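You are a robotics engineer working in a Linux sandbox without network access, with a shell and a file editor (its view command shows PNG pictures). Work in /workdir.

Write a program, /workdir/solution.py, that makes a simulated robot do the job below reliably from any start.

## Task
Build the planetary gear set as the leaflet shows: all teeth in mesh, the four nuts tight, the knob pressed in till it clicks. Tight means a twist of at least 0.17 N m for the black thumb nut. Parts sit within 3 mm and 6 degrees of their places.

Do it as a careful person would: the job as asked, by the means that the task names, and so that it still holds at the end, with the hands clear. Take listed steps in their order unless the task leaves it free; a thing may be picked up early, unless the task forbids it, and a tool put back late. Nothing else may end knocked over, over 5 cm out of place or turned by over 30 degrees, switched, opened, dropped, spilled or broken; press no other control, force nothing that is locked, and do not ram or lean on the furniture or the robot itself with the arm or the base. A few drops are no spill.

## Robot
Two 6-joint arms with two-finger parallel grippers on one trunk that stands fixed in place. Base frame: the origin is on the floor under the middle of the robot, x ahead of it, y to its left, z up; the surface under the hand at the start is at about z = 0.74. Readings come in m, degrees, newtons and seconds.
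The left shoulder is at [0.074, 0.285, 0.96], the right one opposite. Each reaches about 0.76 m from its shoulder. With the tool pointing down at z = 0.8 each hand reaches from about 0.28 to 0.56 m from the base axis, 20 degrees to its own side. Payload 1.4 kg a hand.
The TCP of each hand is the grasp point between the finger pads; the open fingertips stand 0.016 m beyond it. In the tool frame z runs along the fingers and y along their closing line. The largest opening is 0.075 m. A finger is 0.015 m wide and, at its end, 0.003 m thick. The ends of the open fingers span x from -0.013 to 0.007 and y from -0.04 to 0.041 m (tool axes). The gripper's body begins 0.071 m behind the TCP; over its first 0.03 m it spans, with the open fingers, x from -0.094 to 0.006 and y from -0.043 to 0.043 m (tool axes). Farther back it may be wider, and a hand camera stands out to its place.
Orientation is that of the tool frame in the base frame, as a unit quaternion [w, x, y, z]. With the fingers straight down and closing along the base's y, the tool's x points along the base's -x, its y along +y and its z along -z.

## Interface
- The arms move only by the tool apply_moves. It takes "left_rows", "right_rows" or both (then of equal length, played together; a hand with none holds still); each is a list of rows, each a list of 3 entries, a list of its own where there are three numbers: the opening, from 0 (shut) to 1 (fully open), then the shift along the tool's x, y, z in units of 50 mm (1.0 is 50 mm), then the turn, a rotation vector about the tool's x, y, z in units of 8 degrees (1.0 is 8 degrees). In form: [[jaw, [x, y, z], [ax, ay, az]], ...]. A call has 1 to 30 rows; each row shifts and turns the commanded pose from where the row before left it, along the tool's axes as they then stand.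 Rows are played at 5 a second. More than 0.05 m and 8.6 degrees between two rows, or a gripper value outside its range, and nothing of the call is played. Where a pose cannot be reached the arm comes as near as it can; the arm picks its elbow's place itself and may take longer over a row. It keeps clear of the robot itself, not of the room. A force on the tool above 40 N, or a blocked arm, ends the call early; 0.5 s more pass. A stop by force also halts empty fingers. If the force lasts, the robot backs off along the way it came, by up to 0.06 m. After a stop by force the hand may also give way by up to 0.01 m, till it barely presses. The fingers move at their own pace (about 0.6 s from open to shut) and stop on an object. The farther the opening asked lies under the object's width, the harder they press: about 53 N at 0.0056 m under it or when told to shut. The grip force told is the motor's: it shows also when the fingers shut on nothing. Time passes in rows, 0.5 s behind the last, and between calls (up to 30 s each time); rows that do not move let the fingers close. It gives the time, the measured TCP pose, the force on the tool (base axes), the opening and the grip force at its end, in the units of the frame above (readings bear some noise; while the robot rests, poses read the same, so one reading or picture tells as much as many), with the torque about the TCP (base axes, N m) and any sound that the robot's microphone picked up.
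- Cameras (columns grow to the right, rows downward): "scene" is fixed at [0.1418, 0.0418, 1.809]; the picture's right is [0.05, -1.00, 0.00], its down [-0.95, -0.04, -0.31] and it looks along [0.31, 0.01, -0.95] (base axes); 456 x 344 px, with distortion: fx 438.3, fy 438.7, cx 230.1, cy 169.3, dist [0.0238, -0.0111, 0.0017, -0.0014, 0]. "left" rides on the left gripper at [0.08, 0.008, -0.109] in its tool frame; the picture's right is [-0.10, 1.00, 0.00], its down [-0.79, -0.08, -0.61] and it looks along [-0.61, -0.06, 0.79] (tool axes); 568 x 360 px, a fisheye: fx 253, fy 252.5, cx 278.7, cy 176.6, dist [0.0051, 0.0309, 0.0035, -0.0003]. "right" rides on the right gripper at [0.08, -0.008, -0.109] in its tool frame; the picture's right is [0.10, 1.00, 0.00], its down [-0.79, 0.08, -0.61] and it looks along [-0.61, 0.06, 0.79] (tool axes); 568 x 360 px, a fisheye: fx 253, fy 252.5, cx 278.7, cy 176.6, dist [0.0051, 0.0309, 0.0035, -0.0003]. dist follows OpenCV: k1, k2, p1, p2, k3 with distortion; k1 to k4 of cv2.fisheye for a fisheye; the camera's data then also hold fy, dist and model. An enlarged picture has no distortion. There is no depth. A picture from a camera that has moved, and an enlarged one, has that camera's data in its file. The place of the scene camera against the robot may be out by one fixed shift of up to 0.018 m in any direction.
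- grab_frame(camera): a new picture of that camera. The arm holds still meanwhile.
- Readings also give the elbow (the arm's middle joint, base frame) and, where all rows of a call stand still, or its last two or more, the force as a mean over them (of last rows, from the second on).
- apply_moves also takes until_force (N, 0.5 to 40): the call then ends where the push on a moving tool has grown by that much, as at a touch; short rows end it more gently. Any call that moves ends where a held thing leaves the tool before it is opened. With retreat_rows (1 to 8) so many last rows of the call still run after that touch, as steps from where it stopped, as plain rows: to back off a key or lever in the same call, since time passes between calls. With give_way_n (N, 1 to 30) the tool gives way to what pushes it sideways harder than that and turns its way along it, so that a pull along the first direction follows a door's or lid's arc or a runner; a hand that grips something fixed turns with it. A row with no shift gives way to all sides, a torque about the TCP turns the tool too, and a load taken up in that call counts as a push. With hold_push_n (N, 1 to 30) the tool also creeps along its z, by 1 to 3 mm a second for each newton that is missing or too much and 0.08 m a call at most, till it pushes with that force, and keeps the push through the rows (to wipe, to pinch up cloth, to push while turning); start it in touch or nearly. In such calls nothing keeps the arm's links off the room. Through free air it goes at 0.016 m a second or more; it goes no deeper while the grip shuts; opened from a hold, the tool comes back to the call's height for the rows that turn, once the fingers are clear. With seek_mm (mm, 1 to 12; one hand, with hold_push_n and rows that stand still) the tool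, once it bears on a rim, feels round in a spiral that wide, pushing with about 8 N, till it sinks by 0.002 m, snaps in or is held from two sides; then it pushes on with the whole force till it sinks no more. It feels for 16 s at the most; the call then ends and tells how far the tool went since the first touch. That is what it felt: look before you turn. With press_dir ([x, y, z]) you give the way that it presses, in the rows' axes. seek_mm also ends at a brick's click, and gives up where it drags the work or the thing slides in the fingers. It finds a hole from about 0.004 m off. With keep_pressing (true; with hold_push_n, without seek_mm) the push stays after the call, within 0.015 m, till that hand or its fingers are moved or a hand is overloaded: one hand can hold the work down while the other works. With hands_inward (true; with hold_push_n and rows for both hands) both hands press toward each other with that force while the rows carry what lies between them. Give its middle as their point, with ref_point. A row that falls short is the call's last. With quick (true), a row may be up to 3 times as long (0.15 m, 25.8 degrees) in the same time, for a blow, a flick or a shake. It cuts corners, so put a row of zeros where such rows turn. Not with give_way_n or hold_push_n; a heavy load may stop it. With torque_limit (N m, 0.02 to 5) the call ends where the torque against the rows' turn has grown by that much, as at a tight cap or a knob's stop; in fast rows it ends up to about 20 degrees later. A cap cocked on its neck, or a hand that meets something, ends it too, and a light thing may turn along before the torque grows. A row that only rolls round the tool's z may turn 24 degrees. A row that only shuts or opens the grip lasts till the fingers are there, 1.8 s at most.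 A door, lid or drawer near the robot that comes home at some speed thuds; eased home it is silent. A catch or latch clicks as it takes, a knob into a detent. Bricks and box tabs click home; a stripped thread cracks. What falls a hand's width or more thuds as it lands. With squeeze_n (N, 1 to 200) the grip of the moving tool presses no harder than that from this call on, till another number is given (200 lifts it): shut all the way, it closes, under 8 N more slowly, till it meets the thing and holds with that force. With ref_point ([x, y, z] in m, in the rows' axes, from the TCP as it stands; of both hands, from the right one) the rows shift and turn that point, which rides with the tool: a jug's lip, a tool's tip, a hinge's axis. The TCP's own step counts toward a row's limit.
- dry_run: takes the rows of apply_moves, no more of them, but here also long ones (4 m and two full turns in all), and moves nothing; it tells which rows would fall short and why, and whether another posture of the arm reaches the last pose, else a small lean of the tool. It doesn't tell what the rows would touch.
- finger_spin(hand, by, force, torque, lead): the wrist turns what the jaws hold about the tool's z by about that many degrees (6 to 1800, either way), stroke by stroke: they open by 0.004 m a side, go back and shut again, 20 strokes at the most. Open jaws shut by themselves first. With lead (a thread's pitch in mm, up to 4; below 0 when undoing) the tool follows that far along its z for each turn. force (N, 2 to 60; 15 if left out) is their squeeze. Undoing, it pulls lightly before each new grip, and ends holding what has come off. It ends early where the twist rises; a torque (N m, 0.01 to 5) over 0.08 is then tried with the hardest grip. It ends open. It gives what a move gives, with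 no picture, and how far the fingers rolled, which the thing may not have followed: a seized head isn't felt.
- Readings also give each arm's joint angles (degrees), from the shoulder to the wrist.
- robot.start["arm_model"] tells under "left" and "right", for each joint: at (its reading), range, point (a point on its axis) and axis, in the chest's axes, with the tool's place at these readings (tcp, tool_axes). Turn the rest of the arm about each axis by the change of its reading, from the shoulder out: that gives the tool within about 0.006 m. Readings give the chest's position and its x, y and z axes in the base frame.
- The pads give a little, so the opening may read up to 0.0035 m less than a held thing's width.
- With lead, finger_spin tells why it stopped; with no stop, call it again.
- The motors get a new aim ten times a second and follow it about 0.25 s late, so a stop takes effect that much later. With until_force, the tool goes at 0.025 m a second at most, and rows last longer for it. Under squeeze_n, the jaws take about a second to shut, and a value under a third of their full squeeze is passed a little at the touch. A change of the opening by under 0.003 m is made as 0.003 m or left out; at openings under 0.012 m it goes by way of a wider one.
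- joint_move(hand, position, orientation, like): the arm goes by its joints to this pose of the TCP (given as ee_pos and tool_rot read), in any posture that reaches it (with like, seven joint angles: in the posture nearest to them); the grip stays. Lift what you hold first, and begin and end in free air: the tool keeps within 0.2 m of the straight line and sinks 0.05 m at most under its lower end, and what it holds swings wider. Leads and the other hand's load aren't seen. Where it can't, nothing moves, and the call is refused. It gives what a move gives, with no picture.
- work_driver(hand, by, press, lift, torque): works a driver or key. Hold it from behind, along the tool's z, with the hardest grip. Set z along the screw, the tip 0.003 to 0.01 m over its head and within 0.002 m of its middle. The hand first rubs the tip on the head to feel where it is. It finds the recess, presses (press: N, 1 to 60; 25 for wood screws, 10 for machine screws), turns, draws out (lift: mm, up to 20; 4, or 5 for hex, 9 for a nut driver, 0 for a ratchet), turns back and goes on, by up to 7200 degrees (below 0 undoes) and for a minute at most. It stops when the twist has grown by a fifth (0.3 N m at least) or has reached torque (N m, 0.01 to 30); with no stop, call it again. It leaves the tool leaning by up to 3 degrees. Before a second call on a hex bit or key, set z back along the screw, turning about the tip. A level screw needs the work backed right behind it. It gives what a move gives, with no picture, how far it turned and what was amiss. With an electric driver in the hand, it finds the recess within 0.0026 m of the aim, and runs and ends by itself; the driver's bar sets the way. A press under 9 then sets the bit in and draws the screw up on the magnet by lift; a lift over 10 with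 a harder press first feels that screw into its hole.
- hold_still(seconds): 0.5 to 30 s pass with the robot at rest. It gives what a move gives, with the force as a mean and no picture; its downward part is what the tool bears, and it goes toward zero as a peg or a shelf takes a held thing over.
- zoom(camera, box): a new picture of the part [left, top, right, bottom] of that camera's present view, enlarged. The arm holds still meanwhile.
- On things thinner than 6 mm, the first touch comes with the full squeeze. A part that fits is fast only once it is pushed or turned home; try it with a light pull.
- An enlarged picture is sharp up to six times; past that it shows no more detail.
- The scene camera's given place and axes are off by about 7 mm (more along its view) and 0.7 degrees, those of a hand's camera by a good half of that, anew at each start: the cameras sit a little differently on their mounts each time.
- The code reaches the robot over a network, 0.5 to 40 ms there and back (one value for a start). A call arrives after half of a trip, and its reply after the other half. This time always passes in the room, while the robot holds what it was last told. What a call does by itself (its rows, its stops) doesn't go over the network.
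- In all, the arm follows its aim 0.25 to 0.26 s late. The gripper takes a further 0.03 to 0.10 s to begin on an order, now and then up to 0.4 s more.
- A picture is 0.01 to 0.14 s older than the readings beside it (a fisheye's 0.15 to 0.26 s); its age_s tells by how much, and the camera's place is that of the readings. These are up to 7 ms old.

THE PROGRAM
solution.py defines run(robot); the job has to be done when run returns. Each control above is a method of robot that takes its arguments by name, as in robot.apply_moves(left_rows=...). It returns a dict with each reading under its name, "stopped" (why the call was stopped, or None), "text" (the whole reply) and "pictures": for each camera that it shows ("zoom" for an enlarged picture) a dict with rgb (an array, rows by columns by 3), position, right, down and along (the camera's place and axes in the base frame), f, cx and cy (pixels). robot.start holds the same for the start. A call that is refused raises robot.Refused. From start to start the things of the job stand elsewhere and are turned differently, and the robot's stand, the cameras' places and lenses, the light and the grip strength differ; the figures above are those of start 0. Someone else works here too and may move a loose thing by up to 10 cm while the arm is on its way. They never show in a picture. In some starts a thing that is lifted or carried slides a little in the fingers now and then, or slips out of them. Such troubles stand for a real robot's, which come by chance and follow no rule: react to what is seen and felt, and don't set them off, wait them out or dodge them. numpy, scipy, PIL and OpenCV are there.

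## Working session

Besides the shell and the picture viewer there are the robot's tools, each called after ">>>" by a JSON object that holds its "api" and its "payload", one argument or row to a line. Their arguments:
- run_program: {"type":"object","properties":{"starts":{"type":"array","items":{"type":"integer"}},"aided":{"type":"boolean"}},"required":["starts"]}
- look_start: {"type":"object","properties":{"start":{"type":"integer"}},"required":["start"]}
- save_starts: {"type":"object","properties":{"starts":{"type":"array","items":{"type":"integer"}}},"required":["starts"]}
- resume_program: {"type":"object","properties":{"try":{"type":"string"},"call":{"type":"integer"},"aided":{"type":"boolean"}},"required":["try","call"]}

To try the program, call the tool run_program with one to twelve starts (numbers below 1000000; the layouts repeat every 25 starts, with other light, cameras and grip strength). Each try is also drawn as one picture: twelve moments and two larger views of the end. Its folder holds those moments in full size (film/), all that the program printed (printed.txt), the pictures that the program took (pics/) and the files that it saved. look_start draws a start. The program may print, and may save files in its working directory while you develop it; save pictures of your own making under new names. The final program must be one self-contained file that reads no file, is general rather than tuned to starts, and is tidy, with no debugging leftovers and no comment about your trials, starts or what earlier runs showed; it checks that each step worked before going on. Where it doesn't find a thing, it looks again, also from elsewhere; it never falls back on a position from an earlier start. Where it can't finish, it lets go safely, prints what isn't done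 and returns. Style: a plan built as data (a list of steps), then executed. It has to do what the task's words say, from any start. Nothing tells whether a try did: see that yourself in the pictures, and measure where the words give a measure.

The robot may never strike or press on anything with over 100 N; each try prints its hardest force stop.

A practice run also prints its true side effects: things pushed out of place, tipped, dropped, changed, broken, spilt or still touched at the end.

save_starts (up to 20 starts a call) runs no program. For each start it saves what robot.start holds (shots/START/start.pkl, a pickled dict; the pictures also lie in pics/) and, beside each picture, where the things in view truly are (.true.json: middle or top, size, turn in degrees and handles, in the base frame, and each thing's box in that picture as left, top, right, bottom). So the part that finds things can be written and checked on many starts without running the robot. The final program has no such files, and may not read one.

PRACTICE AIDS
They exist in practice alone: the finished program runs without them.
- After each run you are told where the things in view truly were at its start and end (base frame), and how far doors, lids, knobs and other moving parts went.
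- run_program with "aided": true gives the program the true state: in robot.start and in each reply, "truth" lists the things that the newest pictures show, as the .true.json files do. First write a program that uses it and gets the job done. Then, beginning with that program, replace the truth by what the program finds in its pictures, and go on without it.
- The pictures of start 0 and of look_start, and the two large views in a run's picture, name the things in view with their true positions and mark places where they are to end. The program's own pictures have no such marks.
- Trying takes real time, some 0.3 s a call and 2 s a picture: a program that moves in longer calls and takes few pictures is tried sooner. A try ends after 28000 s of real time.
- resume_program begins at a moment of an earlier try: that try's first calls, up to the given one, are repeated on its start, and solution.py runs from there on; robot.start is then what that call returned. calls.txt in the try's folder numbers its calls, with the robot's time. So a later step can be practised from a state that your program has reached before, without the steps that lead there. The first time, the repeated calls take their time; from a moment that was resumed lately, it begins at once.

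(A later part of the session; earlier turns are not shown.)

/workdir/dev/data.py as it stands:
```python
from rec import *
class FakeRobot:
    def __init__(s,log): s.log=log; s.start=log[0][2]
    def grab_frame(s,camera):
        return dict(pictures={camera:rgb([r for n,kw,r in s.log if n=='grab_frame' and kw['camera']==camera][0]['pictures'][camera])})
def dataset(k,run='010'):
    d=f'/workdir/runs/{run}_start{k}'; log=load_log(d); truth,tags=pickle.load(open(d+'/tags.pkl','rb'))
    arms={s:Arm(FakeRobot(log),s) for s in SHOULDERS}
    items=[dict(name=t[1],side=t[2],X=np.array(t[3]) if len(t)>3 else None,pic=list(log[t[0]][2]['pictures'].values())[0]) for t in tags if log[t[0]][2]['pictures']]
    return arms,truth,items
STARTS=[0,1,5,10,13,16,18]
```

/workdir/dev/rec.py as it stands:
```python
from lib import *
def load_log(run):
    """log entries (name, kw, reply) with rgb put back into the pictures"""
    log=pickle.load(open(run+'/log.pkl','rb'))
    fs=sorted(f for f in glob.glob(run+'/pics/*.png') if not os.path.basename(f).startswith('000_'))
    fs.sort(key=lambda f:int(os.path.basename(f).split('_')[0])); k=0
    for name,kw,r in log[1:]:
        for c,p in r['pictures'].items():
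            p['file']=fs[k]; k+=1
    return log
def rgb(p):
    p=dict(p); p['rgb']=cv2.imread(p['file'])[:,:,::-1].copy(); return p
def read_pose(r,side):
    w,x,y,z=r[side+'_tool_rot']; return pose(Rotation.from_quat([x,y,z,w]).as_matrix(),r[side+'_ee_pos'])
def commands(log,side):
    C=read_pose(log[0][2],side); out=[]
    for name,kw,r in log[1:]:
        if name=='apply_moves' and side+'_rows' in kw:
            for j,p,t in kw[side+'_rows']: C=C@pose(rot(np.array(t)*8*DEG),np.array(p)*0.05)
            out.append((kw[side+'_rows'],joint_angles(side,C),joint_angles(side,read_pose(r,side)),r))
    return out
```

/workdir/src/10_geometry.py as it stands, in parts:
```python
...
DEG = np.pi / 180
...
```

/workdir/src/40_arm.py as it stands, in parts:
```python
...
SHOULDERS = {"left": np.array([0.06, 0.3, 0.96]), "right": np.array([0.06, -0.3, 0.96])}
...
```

View /workdir/tmp/m.png

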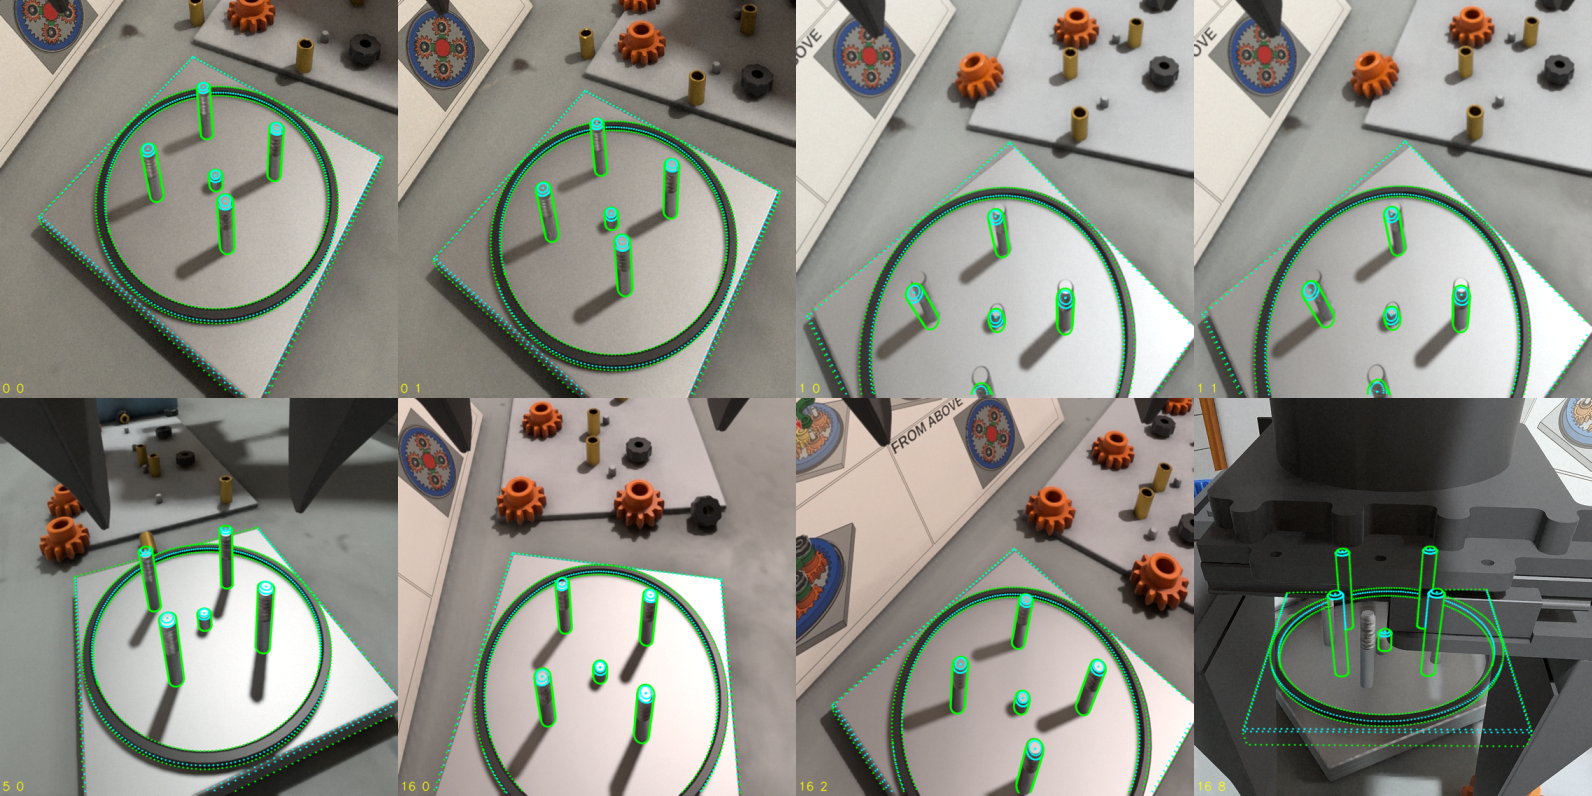

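```bash
cd /workdir/dev && OMP_NUM_THREADS=1 python - <<'EOF'
from data import *
for k in (0,16):
    log=load_log(f'/workdir/runs/010_start{k}')
    for side in SHOULDERS:
        for rows,qc,q,r in commands(log,side):
            extra=[l for l in r['text'].split('\n') if not l.startswith(('left_','right_','t:','chest','truth')) and 'joints allow' not in l]
            if np.abs(qc-q).max()>2*DEG or extra: print(k,side,r['t'],len(rows),(qc/DEG).round(0),(q/DEG).round(0),[e[:200] for e in extra])
EOF
```

```text
0 left 6.4 11 [-14.  20.  98.  77.   4. -14.] [-13.  17.  89.  87.   3. -12.] ['left hand out of reach, approached as far as the arm can: row 7 (row 7: joint 4 at its end (1 is at the shoulder); short by 0.007 m and 1.0 degrees)']
0 left 9.9 15 [25. 35. 69. 65.  2. 12.] [26. 36. 54. 78.  3. 13.] []
0 left 12.5 10 [ 4. 22. 89. 48.  0.  2.] [ 5. 21. 78. 60.  1.  3.] []
0 left 15.0 10 [-18.  30.  78.  65.  -1.  -9.] [-17.  28.  67.  76.  -1.  -8.] []
0 left 17.6 10 [-36.  37.  68.  56.  -6. -18.] [-35.  36.  56.  68.  -6. -17.] []
0 left 19.9 23 [-23.  69.  26.  80.  35.  80.] [-30.  54.  24.  84.   9.  21.] ['left hand out of reach, approached as far as the arm can: row 9 (row 9: joint 4 at its end (1 is at the shoulder); short by 0.005 m and 5.0 degrees)']
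0 left 20.6 12 [-32.  58.  40.  65.  12.  35.] [-30.  54.  22.  84.  10.  21.] ['left hand out of reach, approached as far as the arm can: row 1 (row 1: joint 4 at its end (1 is at the shoulder); short by 0.011 m and 0.0 degrees)']
0 left 23.5 12 [-35.  38.  82.  30.  -0.  -0.] [-34.  29.  71.  56.  -5. -15.] []
0 left 25.5 7 [-35.  55.  49.  57.  -0.  -0.] [-33.  50.  32.  83.  -3. -14.] []
0 left 26.8 10 [-37.  60.  39.  65. -12. -36.] [-33.  52.  28.  84.  -6. -26.] ['left hand out of reach, approached as far as the arm can: row 4 (row 4: joint 4 at its end (1 is at the shoulder); short by 0.004 m and 6.0 degrees)']
0 left 29.8 12 [-46.  68.  26.  80. -35. -80.] [-43.  48.  39.  85. -28. -69.] []
0 left 31.0 19 [-16.  64.  41.  75.   0.   0.] [-40.  48.  36.  86. -26. -60.] ['left hand out of reach, approached as far as the arm can: row 3 (row 3: joint 4 at its end (1 is at the shoulder); short by 0.007 m and 3.0 degrees)']
0 left 31.7 12 [-20.  60.  50.  70.   0.  42.] [-40.  48.  36.  86. -26. -60.] ['left hand out of reach, approached as far as the arm can: row 1 (row 1: joint 4 at its end (1 is at the shoulder); short by 0.009 m and 0.0 degrees)']
0 left 32.4 12 [-6. 62. 40. 73.  0. -0.] [-40.  48.  37.  86. -26. -60.] ['left hand out of reach, approached as far as the arm can: row 1 (row 1: joint 4 at its end (1 is at the shoulder); short by 0.035 m and 1.0 degrees)']
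0 left 33.4 12 [-10.  57.  48.  71.   4.  42.] [-40.  48.  37.  86. -26. -57.] ['left hand out of reach, approached as far as the arm can: row 2 (row 2: joint 4 at its end (1 is at the shoulder); short by 0.005 m and 3.0 degrees)']
0 left 35.9 16 [15. 41. 78. 61. -0. -0.] [ -53.   19.   92.   71.  -23. -118.] ['left hand out of reach, approached as far as the arm can: row 10 (row 10: joint 6 at its end (1 is at the shoulder); short by 0.014 m and 5.0 degrees)']
0 left 38.8 12 [ 9. 37. 84. 59. -0. 39.] [-53.  29.  76.  75. -23. -71.] []
0 left 40.9 14 [38. 64. 39. 66. -0. -0.] [ -53.   -6.  120.   71.  -26. -117.] ['left hand out of reach, approached as far as the arm can: row 8 (row 8: joint 6 at its end (1 is at the shoulder); short by 0.012 m and 4.0 degrees)']
0 left 43.9 12 [37. 66. 36. 71.  7. 45.] [-53.  -8. 121.  62. -27. -69.] []
0 left 45.2 19 [ 19.   1. 104.  75.  -0.  19.] [-66.  -3.  97.  87. -27. -82.] ['left hand out of reach, approached as far as the arm can: row 4 (row 4: joint 4 at its end (1 is at the shoulder); short by 0.011 m and 0.0 degrees)']
0 right 47.1 11 [14. 20. 98. 77. -4. 14.] [13. 17. 89. 87. -3. 12.] ['right hand out of reach, approached as far as the arm can: row 7 (row 7: joint 4 at its end (1 is at the shoulder); short by 0.006 m and 1.0 degrees)']
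0 right 50.0 12 [-15.  28.  80.  62.  -1.  -7.] [-15.  28.  68.  73.  -2.  -8.] []
0 right 52.6 10 [ 7. 22. 89. 48.  2.  4.] [ 6. 22. 78. 60.  0.  3.] []
0 right 55.1 10 [28. 37. 66. 69.  2. 14.] [27. 38. 52. 82.  2. 13.] []
0 right 56.8 10 [44. 54. 37. 70.  8. 21.] [40. 59. 14. 87.  7. 19.] ['right hand out of reach, approached as far as the arm can: row 6 (row 6: joint 4 at its end (1 is at the shoulder); short by 0.01 m and 1.0 degrees)']
0 right 58.0 15 [42. 64. 34. 77. 30. 78.] [39. 56. 21. 85. 10. 27.] ['right hand out of reach, approached as far as the arm can: row 3 (row 3: joint 4 at its end (1 is at the shoulder); short by 0.004 m and 3.0 degrees)']
0 right 58.9 12 [35. 54. 49. 60. 12. 35.] [39. 56. 19. 86. 10. 27.] ['right hand out of reach, approached as far as the arm can: row 1 (row 1: joint 4 at its end (1 is at the shoulder); short by 0.007 m and 0.0 degrees)']
0 right 61.8 12 [32. 36. 86. 28. -0. -0.] [35. 29. 74. 52. -4. -9.] []
0 right 64.2 9 [32. 65. 28. 72. -0. -0.] [36. 59. 16. 85. -3. -9.] []
0 right 66.7 10 [ 30.  54.  49.  60. -12. -36.] [ 34.  47.  39.  77. -15. -44.] []
0 right 68.6 12 [ 23.  63.  34.  77. -30. -78.] [ 30.  53.  27.  85. -23. -68.] ['right hand out of reach, approached as far as the arm can: row 7 (row 7: joint 4 at its end (1 is at the shoulder); short by 0.005 m and 5.0 degrees)']
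0 right 69.8 19 [21. 65. 38. 76.  0.  0.] [ 30.  53.  31.  86. -21. -60.] ['right hand out of reach, approached as far as the arm can: row 3 (row 3: joint 4 at its end (1 is at the shoulder); short by 0.004 m and 3.0 degrees)']
0 right 70.5 12 [ 25.  61.  48.  71.   0. -42.] [ 29.  52.  33.  86. -21. -60.] ['right hand out of reach, approached as far as the arm can: row 1 (row 1: joint 4 at its end (1 is at the shoulder); short by 0.005 m and 1.0 degrees)']
0 right 71.2 12 [16. 71. 27. 66.  0.  0.] [ 29.  51.  33.  86. -20. -60.] ['right hand out of reach, approached as far as the arm can: row 1 (row 1: joint 4 at its end (1 is at the shoulder); short by 0.014 m and 0.0 degrees)']
0 right 72.0 12 [ 13.  66.  37.  62. -15. -47.] [ 29.  51.  33.  86. -20. -60.] ['right hand out of reach, approached as far as the arm can: row 1 (row 1: joint 4 at its end (1 is at the shoulder); short by 0.009 m and 1.0 degrees)']
0 right 72.7 12 [20. 51. 68. 61.  0.  0.] [ 29.  50.  33.  86. -20. -60.] ['right hand out of reach, approached as far as the arm can: row 1 (row 1: joint 4 at its end (1 is at the shoulder); short by 0.01 m and 1.0 degrees)']
0 right 73.4 12 [ 24.  48.  74.  59.   0. -41.] [ 29.  49.  34.  86. -20. -60.] ['right hand out of reach, approached as far as the arm can: row 1 (row 1: joint 4 at its end (1 is at the shoulder); short by 0.025 m and 1.0 degrees)']
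0 right 74.1 12 [15. 62. 46. 62.  0.  0.] [ 28.  48.  35.  86. -20. -60.] ['right hand out of reach, approached as far as the arm can: row 1 (row 1: joint 4 at its end (1 is at the shoulder); short by 0.022 m and 1.0 degrees)']
0 right 74.8 12 [ 16.  63.  44.  66.  -7. -45.] [ 28.  47.  35.  86. -20. -60.] ['right hand out of reach, approached as far as the arm can: row 1 (row 1: joint 4 at its end (1 is at the shoulder); short by 0.021 m and 1.0 degrees)']
0 right 75.5 12 [11. 52. 66. 63.  0.  0.] [ 28.  46.  35.  86. -20. -60.] ['right hand out of reach, approached as far as the arm can: row 1 (row 1: joint 4 at its end (1 is at the shoulder); short by 0.016 m and 0.0 degrees)']
0 right 76.2 12 [ 15.  49.  72.  60.   0. -41.] [ 28.  45.  36.  86. -21. -60.] ['right hand out of reach, approached as far as the arm can: row 1 (row 1: joint 4 at its end (1 is at the shoulder); short by 0.021 m and 1.0 degrees)']
0 right 76.9 12 [ 8. 68. 33. 69.  0.  0.] [ 28.  44.  37.  86. -21. -60.] ['right hand out of reach, approached as far as the arm can: row 1 (row 1: joint 4 at its end (1 is at the shoulder); short by 0.02 m and 1.0 degrees)']
0 right 77.7 12 [  9.  70.  28.  74.  -7. -45.] [ 28.  44.  37.  86. -20. -60.] ['right hand out of reach, approached as far as the arm can: row 1 (row 1: joint 4 at its end (1 is at the shoulder); short by 0.004 m and 1.0 degrees)']
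0 right 78.4 12 [ 4. 55. 61. 64.  0.  0.] [ 28.  43.  38.  86. -21. -60.] ['right hand out of reach, approached as far as the arm can: row 1 (row 1: joint 4 at its end (1 is at the shoulder); short by 0.004 m and 1.0 degrees)']
0 right 79.1 12 [  8.  52.  67.  62.   0. -42.] [ 27.  43.  38.  87. -21. -60.] ['right hand out of reach, approached as far as the arm can: row 1 (row 1: joint 4 at its end (1 is at the shoulder); short by 0.026 m and 1.0 degrees)']
0 right 79.9 12 [ 3. 42. 85. 54.  0.  0.] [ 27.  42.  37.  87. -21. -61.] ['right hand out of reach, approached as far as the arm can: row 1 (row 1: joint 4 at its end (1 is at the shoulder); short by 0.022 m and 1.0 degrees)']
0 right 80.6 12 [  8.  40.  89.  52.   0. -41.] [ 27.  41.  39.  86. -21. -60.] ['right hand out of reach, approached as far as the arm can: row 1 (row 1: joint 4 at its end (1 is at the shoulder); short by 0.025 m and 1.0 degrees)']
0 right 81.4 14 [ 0. 67. 35. 68.  0.  0.] [ 26.  40.  38.  87. -21. -61.] ['right hand out of reach, approached as far as the arm can: row 1 (row 1: joint 4 at its end (1 is at the shoulder); short by 0.021 m and 1.0 degrees)']
0 right 82.1 12 [  0.  69.  31.  73.  -7. -45.] [ 26.  40.  38.  87. -21. -61.] ['right hand out of reach, approached as far as the arm can: row 1 (row 1: joint 4 at its end (1 is at the shoulder); short by 0.005 m and 1.0 degrees)']
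0 right 82.8 13 [-8. 57. 44. 68.  0.  0.] [ 26.  38.  40.  87. -21. -61.] ['right hand out of reach, approached as far as the arm can: row 1 (row 1: joint 4 at its end (1 is at the shoulder); short by 0.018 m and 0.0 degrees)']
0 right 83.9 12 [ -8.  61.  38.  74.  -7. -45.] [ 26.  38.  42.  87. -21. -70.] ['right hand out of reach, approached as far as the arm can: row 3 (row 3: joint 4 at its end (1 is at the shoulder); short by 0.003 m and 3.0 degrees)']
0 right 86.8 12 [-11.  54.  51.  70.   0.   0.] [ 22.  35.  48.  84. -14. -26.] []
0 right 89.8 12 [ -7.  63.  36.  82.   0. -42.] [ 27.  35.  47.  87. -11. -67.] []
0 right 90.9 12 [-17.  53.  53.  73.   0.   0.] [ 25.  35.  47.  87. -11. -59.] ['right hand out of reach, approached as far as the arm can: row 3 (row 3: joint 4 at its end (1 is at the shoulder); short by 0.004 m and 3.0 degrees)']
0 right 93.8 12 [-13.  49.  60.  70.   0. -42.] [  25.   25.   65.   80.  -11. -104.] []
0 right 94.7 15 [-19.   1. 104.  75.   0. -19.] [  25.   25.   57.   88.  -11. -105.] ['right hand out of reach, approached as far as the arm can: row 2 (row 2: joint 4 at its end (1 is at the shoulder); short by 0.021 m and 1.0 degrees)']
16 left 5.6 11 [-14.  20.  98.  77.   4. -14.] [-13.  17.  90.  87.   3. -12.] ['left hand out of reach, approached as far as the arm can: row 7 (row 7: joint 4 at its end (1 is at the shoulder); short by 0.007 m and 1.0 degrees)']
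16 left 9.2 15 [25. 35. 70. 65.  2. 12.] [26. 37. 54. 78.  3. 13.] []
16 left 11.8 10 [ 4. 22. 90. 48.  1.  2.] [ 6. 22. 77. 60.  2.  3.] []
16 left 14.4 10 [-18.  29.  78.  65.  -1.  -9.] [-16.  28.  68.  75.  -1.  -7.] []
16 left 16.9 10 [-36.  37.  68.  56.  -6. -18.] [-35.  36.  56.  68.  -6. -17.] []
16 left 20.9 21 [-13.  43.  69.  62.  20.  74.] [-13.  45.  42.  87.  19.  71.] ['left hand out of reach, approached as far as the arm can: row 17 (row 17: joint 4 at its end (1 is at the shoulder); short by 0.005 m and 2.0 degrees)']
16 left 21.9 12 [-20.  58.  41.  77.   2.  32.] [-13.  44.  41.  87.  19.  72.] ['left hand out of reach, approached as far as the arm can: row 2 (row 2: joint 4 at its end (1 is at the shoulder); short by 0.005 m and 5.0 degrees)']
16 left 24.5 10 [-17.  22. 108.  21.  -0.  -0.] [ 0. 18. 93. 44. 37. 40.] []
16 left 27.0 10 [-17.  61.  36.  78.  -0.  -0.] [-10.  48.  33.  87.  19.  37.] []
16 left 29.6 10 [-17.  47.  60.  64.  -6. -34.] [-7. 39. 53. 72. 18.  4.] []
16 left 31.2 10 [-10.  58.  45.  79.   0. -63.] [ -6.  51.  31.  86.  17. -10.] ['left hand out of reach, approached as far as the arm can: row 5 (row 5: joint 4 at its end (1 is at the shoulder); short by 0.005 m and 6.0 degrees)']
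16 left 32.1 16 [ 6. 66. 30. 78.  0.  0.] [ -6.  52.  29.  86.  17. -10.] ['left hand out of reach, approached as far as the arm can: row 2 (row 2: joint 4 at its end (1 is at the shoulder); short by 0.012 m and 3.0 degrees)']
16 left 35.1 12 [ 2. 61. 41. 74.  4. 42.] [-10.  50.  33.  86.  20.  32.] []
16 left 38.0 12 [ 8. 42. 84. 55. -0. -0.] [ -7.  25.  84.  66.  17. -11.] []
16 left 41.0 12 [ 3. 40. 88. 53. -0. 41.] [-12.  23.  84.  66.  17.  29.] []
16 left 44.1 13 [22. 60. 43. 63. -0. -0.] [ 11.  39.  64.  63.  16. -11.] []
16 left 47.1 12 [23. 64. 35. 71. 11. 45.] [12. 40. 61. 66. 27. 34.] []
16 left 50.9 16 [39. 61. 47. 72. -0. -0.] [29. 39. 79. 68. 17. -5.] []
16 left 53.8 12 [35. 58. 55. 68. -0. 42.] [24. 37. 82. 66. 17. 35.] []
16 left 55.2 16 [ 19.   1. 104.  75.  -0.  19.] [28. 34. 64. 88. 17. 40.] ['left hand out of reach, approached as far as the arm can: row 4 (row 4: joint 4 at its end (1 is at the shoulder); short by 0.019 m and 1.0 degrees)']
16 right 57.1 11 [14. 20. 98. 77. -4. 14.] [12. 17. 90. 87. -3. 11.] ['right hand out of reach, approached as far as the arm can: row 7 (row 7: joint 4 at its end (1 is at the shoulder); short by 0.01 m and 1.0 degrees)']
16 right 60.1 12 [-15.  29.  80.  62.  -1.  -7.] [-16.  28.  68.  73.  -2.  -8.] []
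16 right 62.7 10 [ 7. 22. 89. 49.  2.  4.] [ 6. 21. 78. 59.  0.  2.] []
16 right 65.3 10 [28. 38. 66. 70.  2. 14.] [27. 36. 55. 80.  2. 12.] []
16 right 67.3 10 [43. 54. 37. 71.  8. 21.] [41. 57. 16. 86.  7. 19.] ['right hand out of reach, approached as far as the arm can: row 7 (row 7: joint 4 at its end (1 is at the shoulder); short by 0.014 m and 1.0 degrees)']
16 right 69.7 9 [54. 59. 50. 40. 26. 36.] [53. 64. 24. 65. 26. 36.] []
16 right 71.7 10 [45. 54. 56. 35. -0. -0.] [45. 72. 15. 74.  5.  6.] ['stops so far: 1', 'stopped in row 8 (right hand): the arm was blocked; the commanded pose is now the measured one']
16 right 73.1 8 [46. 52. 69.  9. -7. -5.] [46. 78. 17. 74.  3.  3.] ['stops so far: 2', 'stopped in row 5 (right hand): the arm was blocked; the commanded pose is now the measured one']
16 right 74.7 13 [ 36.  46.  79. -16. -43. -36.] [45. 84. 14. 85. -2. -3.] ['stops so far: 3', 'stopped in row 5 (right hand): the arm was blocked; the commanded pose is now the measured one']
16 right 75.5 8 [ 32.  44.  89. -32. -49. -26.] [45. 84. 18. 85. -2. -3.] ['stops so far: 4', 'stopped in row 2 (right hand): the arm was blocked; the commanded pose is now the measured one']
16 right 78.9 14 [ 27.  37. 110. -58. -55. -59.] [ 47.  66.  35.  75.  -0. -42.] ['stops so far: 4']
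16 right 81.8 12 [ 21.  48.  90. -70. -61.  10.] [39. 62. 41. 64. -0.  0.] ['stops so far: 4']
16 right 84.8 12 [ 21.  46.  92. -66. -69. -39.] [ 39.  63.  39.  68.  -7. -44.] ['stops so far: 4']
16 right 87.8 12 [ 19.  66.  55. -77. -55.  37.] [32. 58. 51. 42. -1.  1.] ['stops so far: 4']
16 right 90.8 12 [ 17.  89.  14. -97. -71.  32.] [ 26.  64.  40.  53. -24. -47.] ['stops so far: 4']
16 right 93.7 12 [ 18.  60.  66. -58. -62.  18.] [32. 59. 47. 61. -1.  0.] ['stops so far: 4']
16 right 96.7 12 [ 18.  59.  66. -53. -70. -31.] [ 32.  60.  45.  65.  -8. -44.] ['stops so far: 4']
16 right 99.7 12 [ 19.  52.  74. -38. -62.  -3.] [34. 66. 34. 76. -1.  0.] ['stops so far: 4']
16 right 102.6 12 [ 21.  48.  85. -44. -60. -49.] [ 37.  61.  43.  72.  -0. -41.] ['stops so far: 4']
16 right 105.6 12 [ 16.  69.  47. -39. -65.  14.] [28. 60. 44. 67. -1.  0.] ['stops so far: 4']
16 right 108.6 12 [ 17.  63.  58. -41. -68. -35.] [ 30.  59.  46.  68.  -4. -43.] ['stops so far: 4']
16 right 111.6 12 [ 14.  85.  14. -33. -64.  28.] [24. 67. 32. 68. -1.  0.] ['stops so far: 4']
16 right 114.5 12 [ 15.  89.  14. -55. -73.   0.] [ 22.  59.  47.  60. -12. -45.] ['stops so far: 4']
16 right 117.5 12 [ 16.  87.  14.  -9. -66.   4.] [24. 51. 62. 63. -1. -0.] ['stops so far: 4']
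16 right 120.5 12 [ 17.  72.  47. -27. -64. -41.] [ 27.  48.  68.  61.  -1. -41.] ['stops so far: 4']
16 right 123.4 12 [ 14.  87.  14. -21. -66.  22.] [18. 57. 53. 62. -1.  0.] ['stops so far: 4']
16 right 126.4 12 [ 15.  84.  14.  -8. -66. -34.] [ 21.  62.  42.  73.  -1. -41.] ['stops so far: 4']
16 right 129.6 13 [  8.  91.  14. -31. -71.  34.] [11. 51. 54. 67. -1.  0.] ['stops so far: 4']
16 right 132.6 12 [ 10.  86.  14.  -8. -72. -29.] [ 14.  58.  41.  78.  -1. -41.] ['stops so far: 4']
16 right 135.5 12 [  9.  96.  14. -22. -72.  20.] [11. 34. 86. 58. -1.  0.] ['stops so far: 4']
16 right 138.5 12 [ 10.  96.  14. -22. -71. -26.] [ 15.  31.  90.  57.  -1. -41.] ['stops so far: 4']
16 right 141.5 12 [  7.  92.  14. -48. -64.  55.] [ 4. 53. 50. 59. -2.  1.] ['stops so far: 4']
16 right 144.5 12 [  7.  94.  14. -74. -73.  34.] [  2.  61.  36.  71. -13. -46.] ['stops so far: 4']
16 right 149.0 20 [ -1. 113.  14. -35. -83.  28.] [-21.  -1. 106.  73.  -3. -21.] ['stops so far: 4']
```

```bash
cd /workdir && wc -l src/*.py dev/*.py exp/*.py && cat src/10_geometry.py src/20_shapes.py
```

```text
  116 src/10_geometry.py
  177 src/20_shapes.py
  250 src/30_vision.py
  221 src/40_arm.py
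   95 dev/base.py
    8 dev/build.py
   11 dev/data.py
   38 dev/harness.py
   32 dev/kin.py
   56 dev/kinerr.py
   11 dev/ld.py
   19 dev/lib.py
   16 dev/montage.py
  186 dev/old_shapes.py
   49 dev/opt_shapes.py
   21 dev/rec.py
   18 dev/t_base.py
   34 dev/t_cal.py
   49 dev/t_finger.py
   23 dev/t_shapes.py
   30 exp/e1.py
   48 exp/e2.py
 1508 total
"""Builds the planetary gear set of the leaflet with two soft arms and their hand cameras.

Every part is found by its colour, measured by fitting a solid model to enlarged
pictures, carried to the base, lined up there by sight and seated by touch.
"""
from dataclasses import dataclass, field

import cv2
import numpy as np
from scipy.optimize import least_squares
from scipy.spatial.transform import Rotation

DEG = np.pi / 180
MM = 1e-3
UP = np.array([0.0, 0.0, 1.0])
TABLE = 0.74


# ---------------------------------------------------------------- geometry

def rot(vector):
    return cv2.Rodrigues(np.array(vector, float).reshape(3))[0]


def rotvec(matrix):
    return Rotation.from_matrix(matrix).as_rotvec()


def rx(angle):
    c, s = np.cos(angle), np.sin(angle)
    return np.array([[1, 0, 0], [0, c, -s], [0, s, c]])


def ry(angle):
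    c, s = np.cos(angle), np.sin(angle)
    return np.array([[c, 0, s], [0, 1, 0], [-s, 0, c]])


def rz(angle):
    c, s = np.cos(angle), np.sin(angle)
    return np.array([[c, -s, 0], [s, c, 0], [0, 0, 1]])


def pose(rotation=np.eye(3), position=(0, 0, 0)):
    out = np.eye(4)
    out[:3, :3], out[:3, 3] = rotation, position
    return out


def inverse(frame):
    return pose(frame[:3, :3].T, -frame[:3, :3].T @ frame[:3, 3])


def carry(frame, points):
    return np.asarray(points) @ frame[:3, :3].T + frame[:3, 3]


def shifted(frame, offset):
    return pose(frame[:3, :3], frame[:3, 3] + offset)


def turned(frame, rotation, pivot):
    return pose(rotation @ frame[:3, :3], pivot + rotation @ (frame[:3, 3] - pivot))


def blend(first, second, share):
    turn = rotvec(second[:3, :3] @ first[:3, :3].T)
    return pose(rot(turn * share) @ first[:3, :3], first[:3, 3] + share * (second[:3, 3] - first[:3, 3]))


def difference(first, second, point=(0, 0, 0)):
    """The shift of a point of the second frame, and the turn, that take it to the first."""
    return np.r_[carry(first, point) - carry(second, point), rotvec(first[:3, :3] @ second[:3, :3].T)]


def norm(vectors):
    return np.linalg.norm(vectors, axis=-1)


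def unit(vectors):
    return vectors / np.maximum(norm(vectors), 1e-12)[..., None]


def angle_between(first, second):
    return float(np.arccos(np.clip(unit(first) @ unit(second), -1, 1)))


def swing(first, second):
    """The least rotation that takes one direction into another."""
    axis = np.cross(first, second)
    if norm(axis) < 1e-9:
        axis = np.cross(first, [0.6, 0.8, 0.1])
    return rot(unit(axis) * angle_between(first, second))


def heading(vector):
    return float(np.arctan2(vector[1], vector[0]))


def flat(angle):
    return np.array([np.cos(angle), np.sin(angle), 0.0])


def wrap(angle, period=2 * np.pi):
    return (angle + period / 2) % period - period / 2


def tilt(frame):
    return angle_between(frame[:3, 2], UP)


def spin(frame):
    """The turn of a part about its own axis, once it is stood upright."""
    return heading(swing(frame[:3, 2], UP) @ frame[:3, 0])


# ---------------------------------------------------------------- solid models (sizes in mm)

def circle(radius, count):
    angles = np.arange(count) * 2 * np.pi / count
    return np.c_[np.cos(angles), np.sin(angles)] * np.reshape(radius, (-1, 1))


def lobed(radius, depth, lobes, count):
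    return circle(radius - depth / 2 * (1 - np.cos(np.arange(count) * 2 * np.pi * lobes / count)), count)


def toothed(flank, teeth, narrow=0.0, inset=0.0):
    """An outline with a tooth on the x axis; flank lists (radius, half width) from the inside out."""
    radii, widths = np.array(flank, float).T
    half = np.arcsin((widths - narrow) / radii)
    radii = radii - inset * np.linspace(0, 1, len(radii))
    angles = (np.r_[-half, half[::-1]] + np.arange(teeth)[:, None] * 2 * np.pi / teeth).ravel()
    return np.c_[np.cos(angles), np.sin(angles)] * np.tile(np.r_[radii, radii[::-1]], teeth)[:, None]


def oblong(half_x, half_y, count=32):
    corners = np.array([[1, -1], [1, 1], [-1, 1], [-1, -1], [1, -1]]) * [half_x, half_y]
    return np.vstack([np.linspace(a, b, count // 4, endpoint=False) for a, b in zip(corners, corners[1:])])


class Piece:
    """A solid between an outer and an inner stack of outlines, each given as (height, outline or radius)."""

    def __init__(self, colour, outer, inner=None, count=32, at=(0, 0), edges=True):
        self.colour, self.at = colour, np.array([at[0], at[1], 0.0]) * MM
        solid, inner = inner is None, inner or [(outer[0][0], 0.01), (outer[-1][0], 0.01)]
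        stacks = [[(z, circle(r, count) if np.isscalar(r) else r) for z, r in s] for s in (outer, inner)]
        self.low, self.high = outer[0][0] * MM, outer[-1][0] * MM
        self.radius = max(norm(outline).max() for _, outline in stacks[0]) * MM
        self.outer, self.inner = (self.tabulate(stack) for stack in stacks)
        self.inner -= solid
        loop = stacks[0] + stacks[1][::-1]
        self.mesh = np.array([np.c_[outline, np.full(len(outline), z)] for z, outline in loop]) * MM + self.at
        self.edges = self.trace() if edges else None

    def tabulate(self, stack):
        heights = np.array([z for z, _ in stack]) + np.arange(len(stack)) * 1e-6
        table = []
        for z in (self.low + (np.arange(48) + 0.5) / 48 * (self.high - self.low)) / MM:
            k = np.clip(np.searchsorted(heights, z), 1, len(stack) - 1)
            share = (z - heights[k - 1]) / (heights[k] - heights[k - 1])
            line = stack[k - 1][1] * (1 - share) + stack[k][1] * share
            table.append(np.interp((np.arange(720) + 0.5) * np.pi / 360 - np.pi, np.arctan2(line[:, 1], line[:, 0]),
                                   norm(line), period=2 * np.pi))
        return np.array(table) * MM

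    def trace(self):
        """Sample points on the mesh edges, with tangent, both face normals and the length they stand for."""
        here = self.mesh
        beside, above = np.roll(here, -1, 1), np.roll(here, -1, 0)
        faces = unit(np.cross(beside - above, np.roll(above, -1, 1) - here))
        start = np.vstack([here.reshape(-1, 3)] * 2)
        end = np.vstack([beside.reshape(-1, 3), above.reshape(-1, 3)])
        first = np.vstack([faces.reshape(-1, 3)] * 2)
        second = np.vstack([np.roll(faces, 1, 0).reshape(-1, 3), np.roll(faces, 1, 1).reshape(-1, 3)])
        length = norm(end - start)
        keep = (length > 0.05 * MM) & ((first * second).sum(1) < 0.9999)
        parts = np.where(keep, np.ceil(length / (0.7 * MM + self.radius / 40)), 0).astype(int)
        index = np.repeat(np.arange(len(start)), parts)
        share = (np.arange(len(index)) - np.repeat(np.cumsum(parts) - parts, parts) + 0.5) / parts[index]
        along = (end - start)[index]
        return (start[index] + along * share[:, None], unit(along), first[index], second[index],
                length[index] / parts[index])

    def gap(self, points):
        """About how far each point is from the piece; below 0 it is inside."""
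        local = points - self.at
        row = np.clip(((local[..., 2] - self.low) / (self.high - self.low) * 48).astype(int), 0, 47)
        column = ((np.arctan2(local[..., 1], local[..., 0]) + np.pi) * 360 / np.pi).astype(int) % 720
        radius = np.hypot(local[..., 0], local[..., 1])
        return np.maximum(np.maximum(radius - self.outer[row, column], self.inner[row, column] - radius),
                          np.maximum(self.low - local[..., 2], local[..., 2] - self.high))

    def hit(self, eye, rays):
        """How far each ray goes until it meets the piece."""
        start = eye - self.at
        square = (rays[:, :2] ** 2).sum(1) + 1e-12
        middle = -(rays[:, :2] @ start[:2]) / square
        half = np.sqrt(np.maximum(middle ** 2 - (start[:2] @ start[:2] - self.radius ** 2) / square, 0))
        slab = (np.array([[self.low], [self.high]]) - start[2]) / (rays[:, 2] + 1e-12)
        near = np.maximum(np.maximum(middle - half, slab.min(0)), 0)
        far = np.minimum(middle + half, slab.max(0))
        distance = np.full(len(rays), np.inf)
        some = np.flatnonzero(far > near)
        if len(some):
            steps = near[some, None] + (far - near)[some, None] * (np.arange(20) + 0.3) / 20
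            inside = self.gap(eye + rays[some, None] * steps[..., None]) < 0
            distance[some] = np.where(inside, steps, np.inf).min(1)
        return distance


@dataclass(eq=False)
class Shape:
    """A part's model. Its frame has z along the axis and the origin in the underside."""
    name: str
    colour: str
    pieces: list
    period: float = 0.0

    def __post_init__(self):
        points = np.vstack([piece.mesh.reshape(-1, 3) for piece in self.pieces])
        self.height, self.radius = points[:, 2].max(), norm(points[:, :2]).max()
        self.middle = UP * self.height / 2
        self.size = np.hypot(2 * self.radius, self.height)
        self.points = points[np.unique(np.round(points / (self.size / 16)), axis=0, return_index=True)[1]]


def post(low, high, radius, foot=0.0, head=0.0):
    """A round stack of outlines whose radius is less by foot and by head at its ends."""
    stack = [(low, radius - foot), (low + abs(foot), radius), (high - abs(head), radius), (high, radius - head)]
    return list(dict.fromkeys(stack))


def fluted(low, high, radius, depth, lobes, bevel):
    full, end = lobed(radius, depth, lobes, 6 * lobes), lobed(radius - bevel, depth, lobes, 6 * lobes)
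    return [(low, end), (low + bevel, full), (high - bevel, full), (high, end)]


def gear_shape(name, colour, bore):
    flank = [(14.75, 1.9), (17.37, 2.3), (18.9, 1.7), (20.4, 0.87)]
    full, ridge = toothed(flank, 12), toothed(flank, 12, 0.4, 0.95)
    hole = toothed([(bore, bore * share) for share in (0.22, 0.16, 0.1, 0.04)], 12)
    return Shape(name, colour, [Piece(colour, [(0, ridge), (1.95, full), (10.05, full), (12, ridge)], [(0, hole), (12, hole)]),
                                Piece(colour, post(12, 24, 11, 0, 0.6), post(12, 24, bore, 0, -1), 48)], 30 * DEG)


def ring_shape():
    """The ring has a gap between two teeth on its x axis."""
    full, ridge = toothed([(51.5, 3.4), (57.0, 0.85)], 36), toothed([(52.4, 4.0), (57.0, 1.45)], 36)
    wall = [(z, toothed([(r, r * 0.0654), (r, r * 0.0218)], 36)) for z, r in post(0, 16, 66, 0.5, 0.5)]
    return Shape("ring", "blue", [Piece("blue", wall, [(0, ridge), (1.9, full), (14.1, full), (16, ridge)])], 10 * DEG)


def bridge_shape():
    spots = [36 * flat(k * np.pi / 2)[:2] for k in range(4)]
    eyes = [Piece("green", post(0, 10, 11, 0.6, 0.6), post(0, 10, 4.5, 0, -1), at=spot) for spot in spots]
    arms = [Piece("green", [(0, oblong(*size)), (10, oblong(*size))], at=spot * 0.55)
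            for spot, size in zip(spots, [(8, 6.4), (6.4, 8)] * 2)]
    return Shape("bridge", "green", [Piece("green", post(0, 10, 14.5, 0.6, 0.6), post(0, 10, 7.5, 0, -1))] + eyes + arms, 90 * DEG)


def base_shape():
    plate = [(0, oblong(75, 75, 64)), (10, oblong(75, 75, 64)), (11, oblong(74, 74, 64))]
    studs = [Piece("steel", post(11, 59, 4, 0, 1.2), count=24, at=36 * flat((k + 0.5) * np.pi / 2)[:2]) for k in range(4)]
    return Shape("base", "black", [Piece("grey", plate, count=64), Piece("black", post(11, 14.4, 71.7), post(11, 14.4, 66.5), 120),
                                   Piece("steel", post(11, 22.4, 4, 0, 1.2), count=24)] + studs, 90 * DEG)


def finger_shape(width):
    """Both fingers in the tool's frame."""
    sections = [(-56, 5, -80, 24), (-29, 4.7, -38.8, 13.5), (-10, 6.2, -26.3, 5.9), (7, 5.3, -15.2, 3.9),
                (14.5, 5.2, -7.6, 2.55), (16, 3.5, -6.3, 1.8)]
    pieces = []
    for side in (1, -1):
        stack = [(z, oblong((front - back) / 2, thick / 2, 48) + [(front + back) / 2, side * (thick / 2 - 0.9)])
                 for z, front, back, thick in sections]
        for part, edges in ((stack[:2], False), (stack[1:3], True), (stack[2:], True)):
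            pieces.append(Piece("dark", part, count=48, at=(0, side * (width / MM / 2 + 0.9)), edges=edges))
    shape = Shape("fingers", "dark", pieces)
    shape.middle = UP * 16 * MM
    return shape


BASE, RING, BRIDGE = base_shape(), ring_shape(), bridge_shape()
PLANET, SUN = gear_shape("planet", "orange", 6.4), gear_shape("sun", "yellow", 4.37)
BUSHING = Shape("bushing", "brass", [Piece("brass", post(0, 26, 6, 0.6, 0.6), post(0, 26, 4.2, -0.5, -0.5), 40)])
NUT = Shape("nut", "black", [Piece("black", fluted(3.8, 15, 12, 1.07, 10, 1.05), post(3.8, 15, 4.4), 60),
                             Piece("brass", post(0, 3.8, 7.4), post(0, 3.8, 4.4))], 36 * DEG)
KNOB = Shape("knob", "red", [Piece("red", fluted(38.2, 52.7, 16, 0.9, 14, 1.5), count=84),
                             Piece("red", post(0, 9.3, 3.55, 1.2) + post(9.3, 38.2, 6.45, 0.9))], 2 * np.pi / 14)
```

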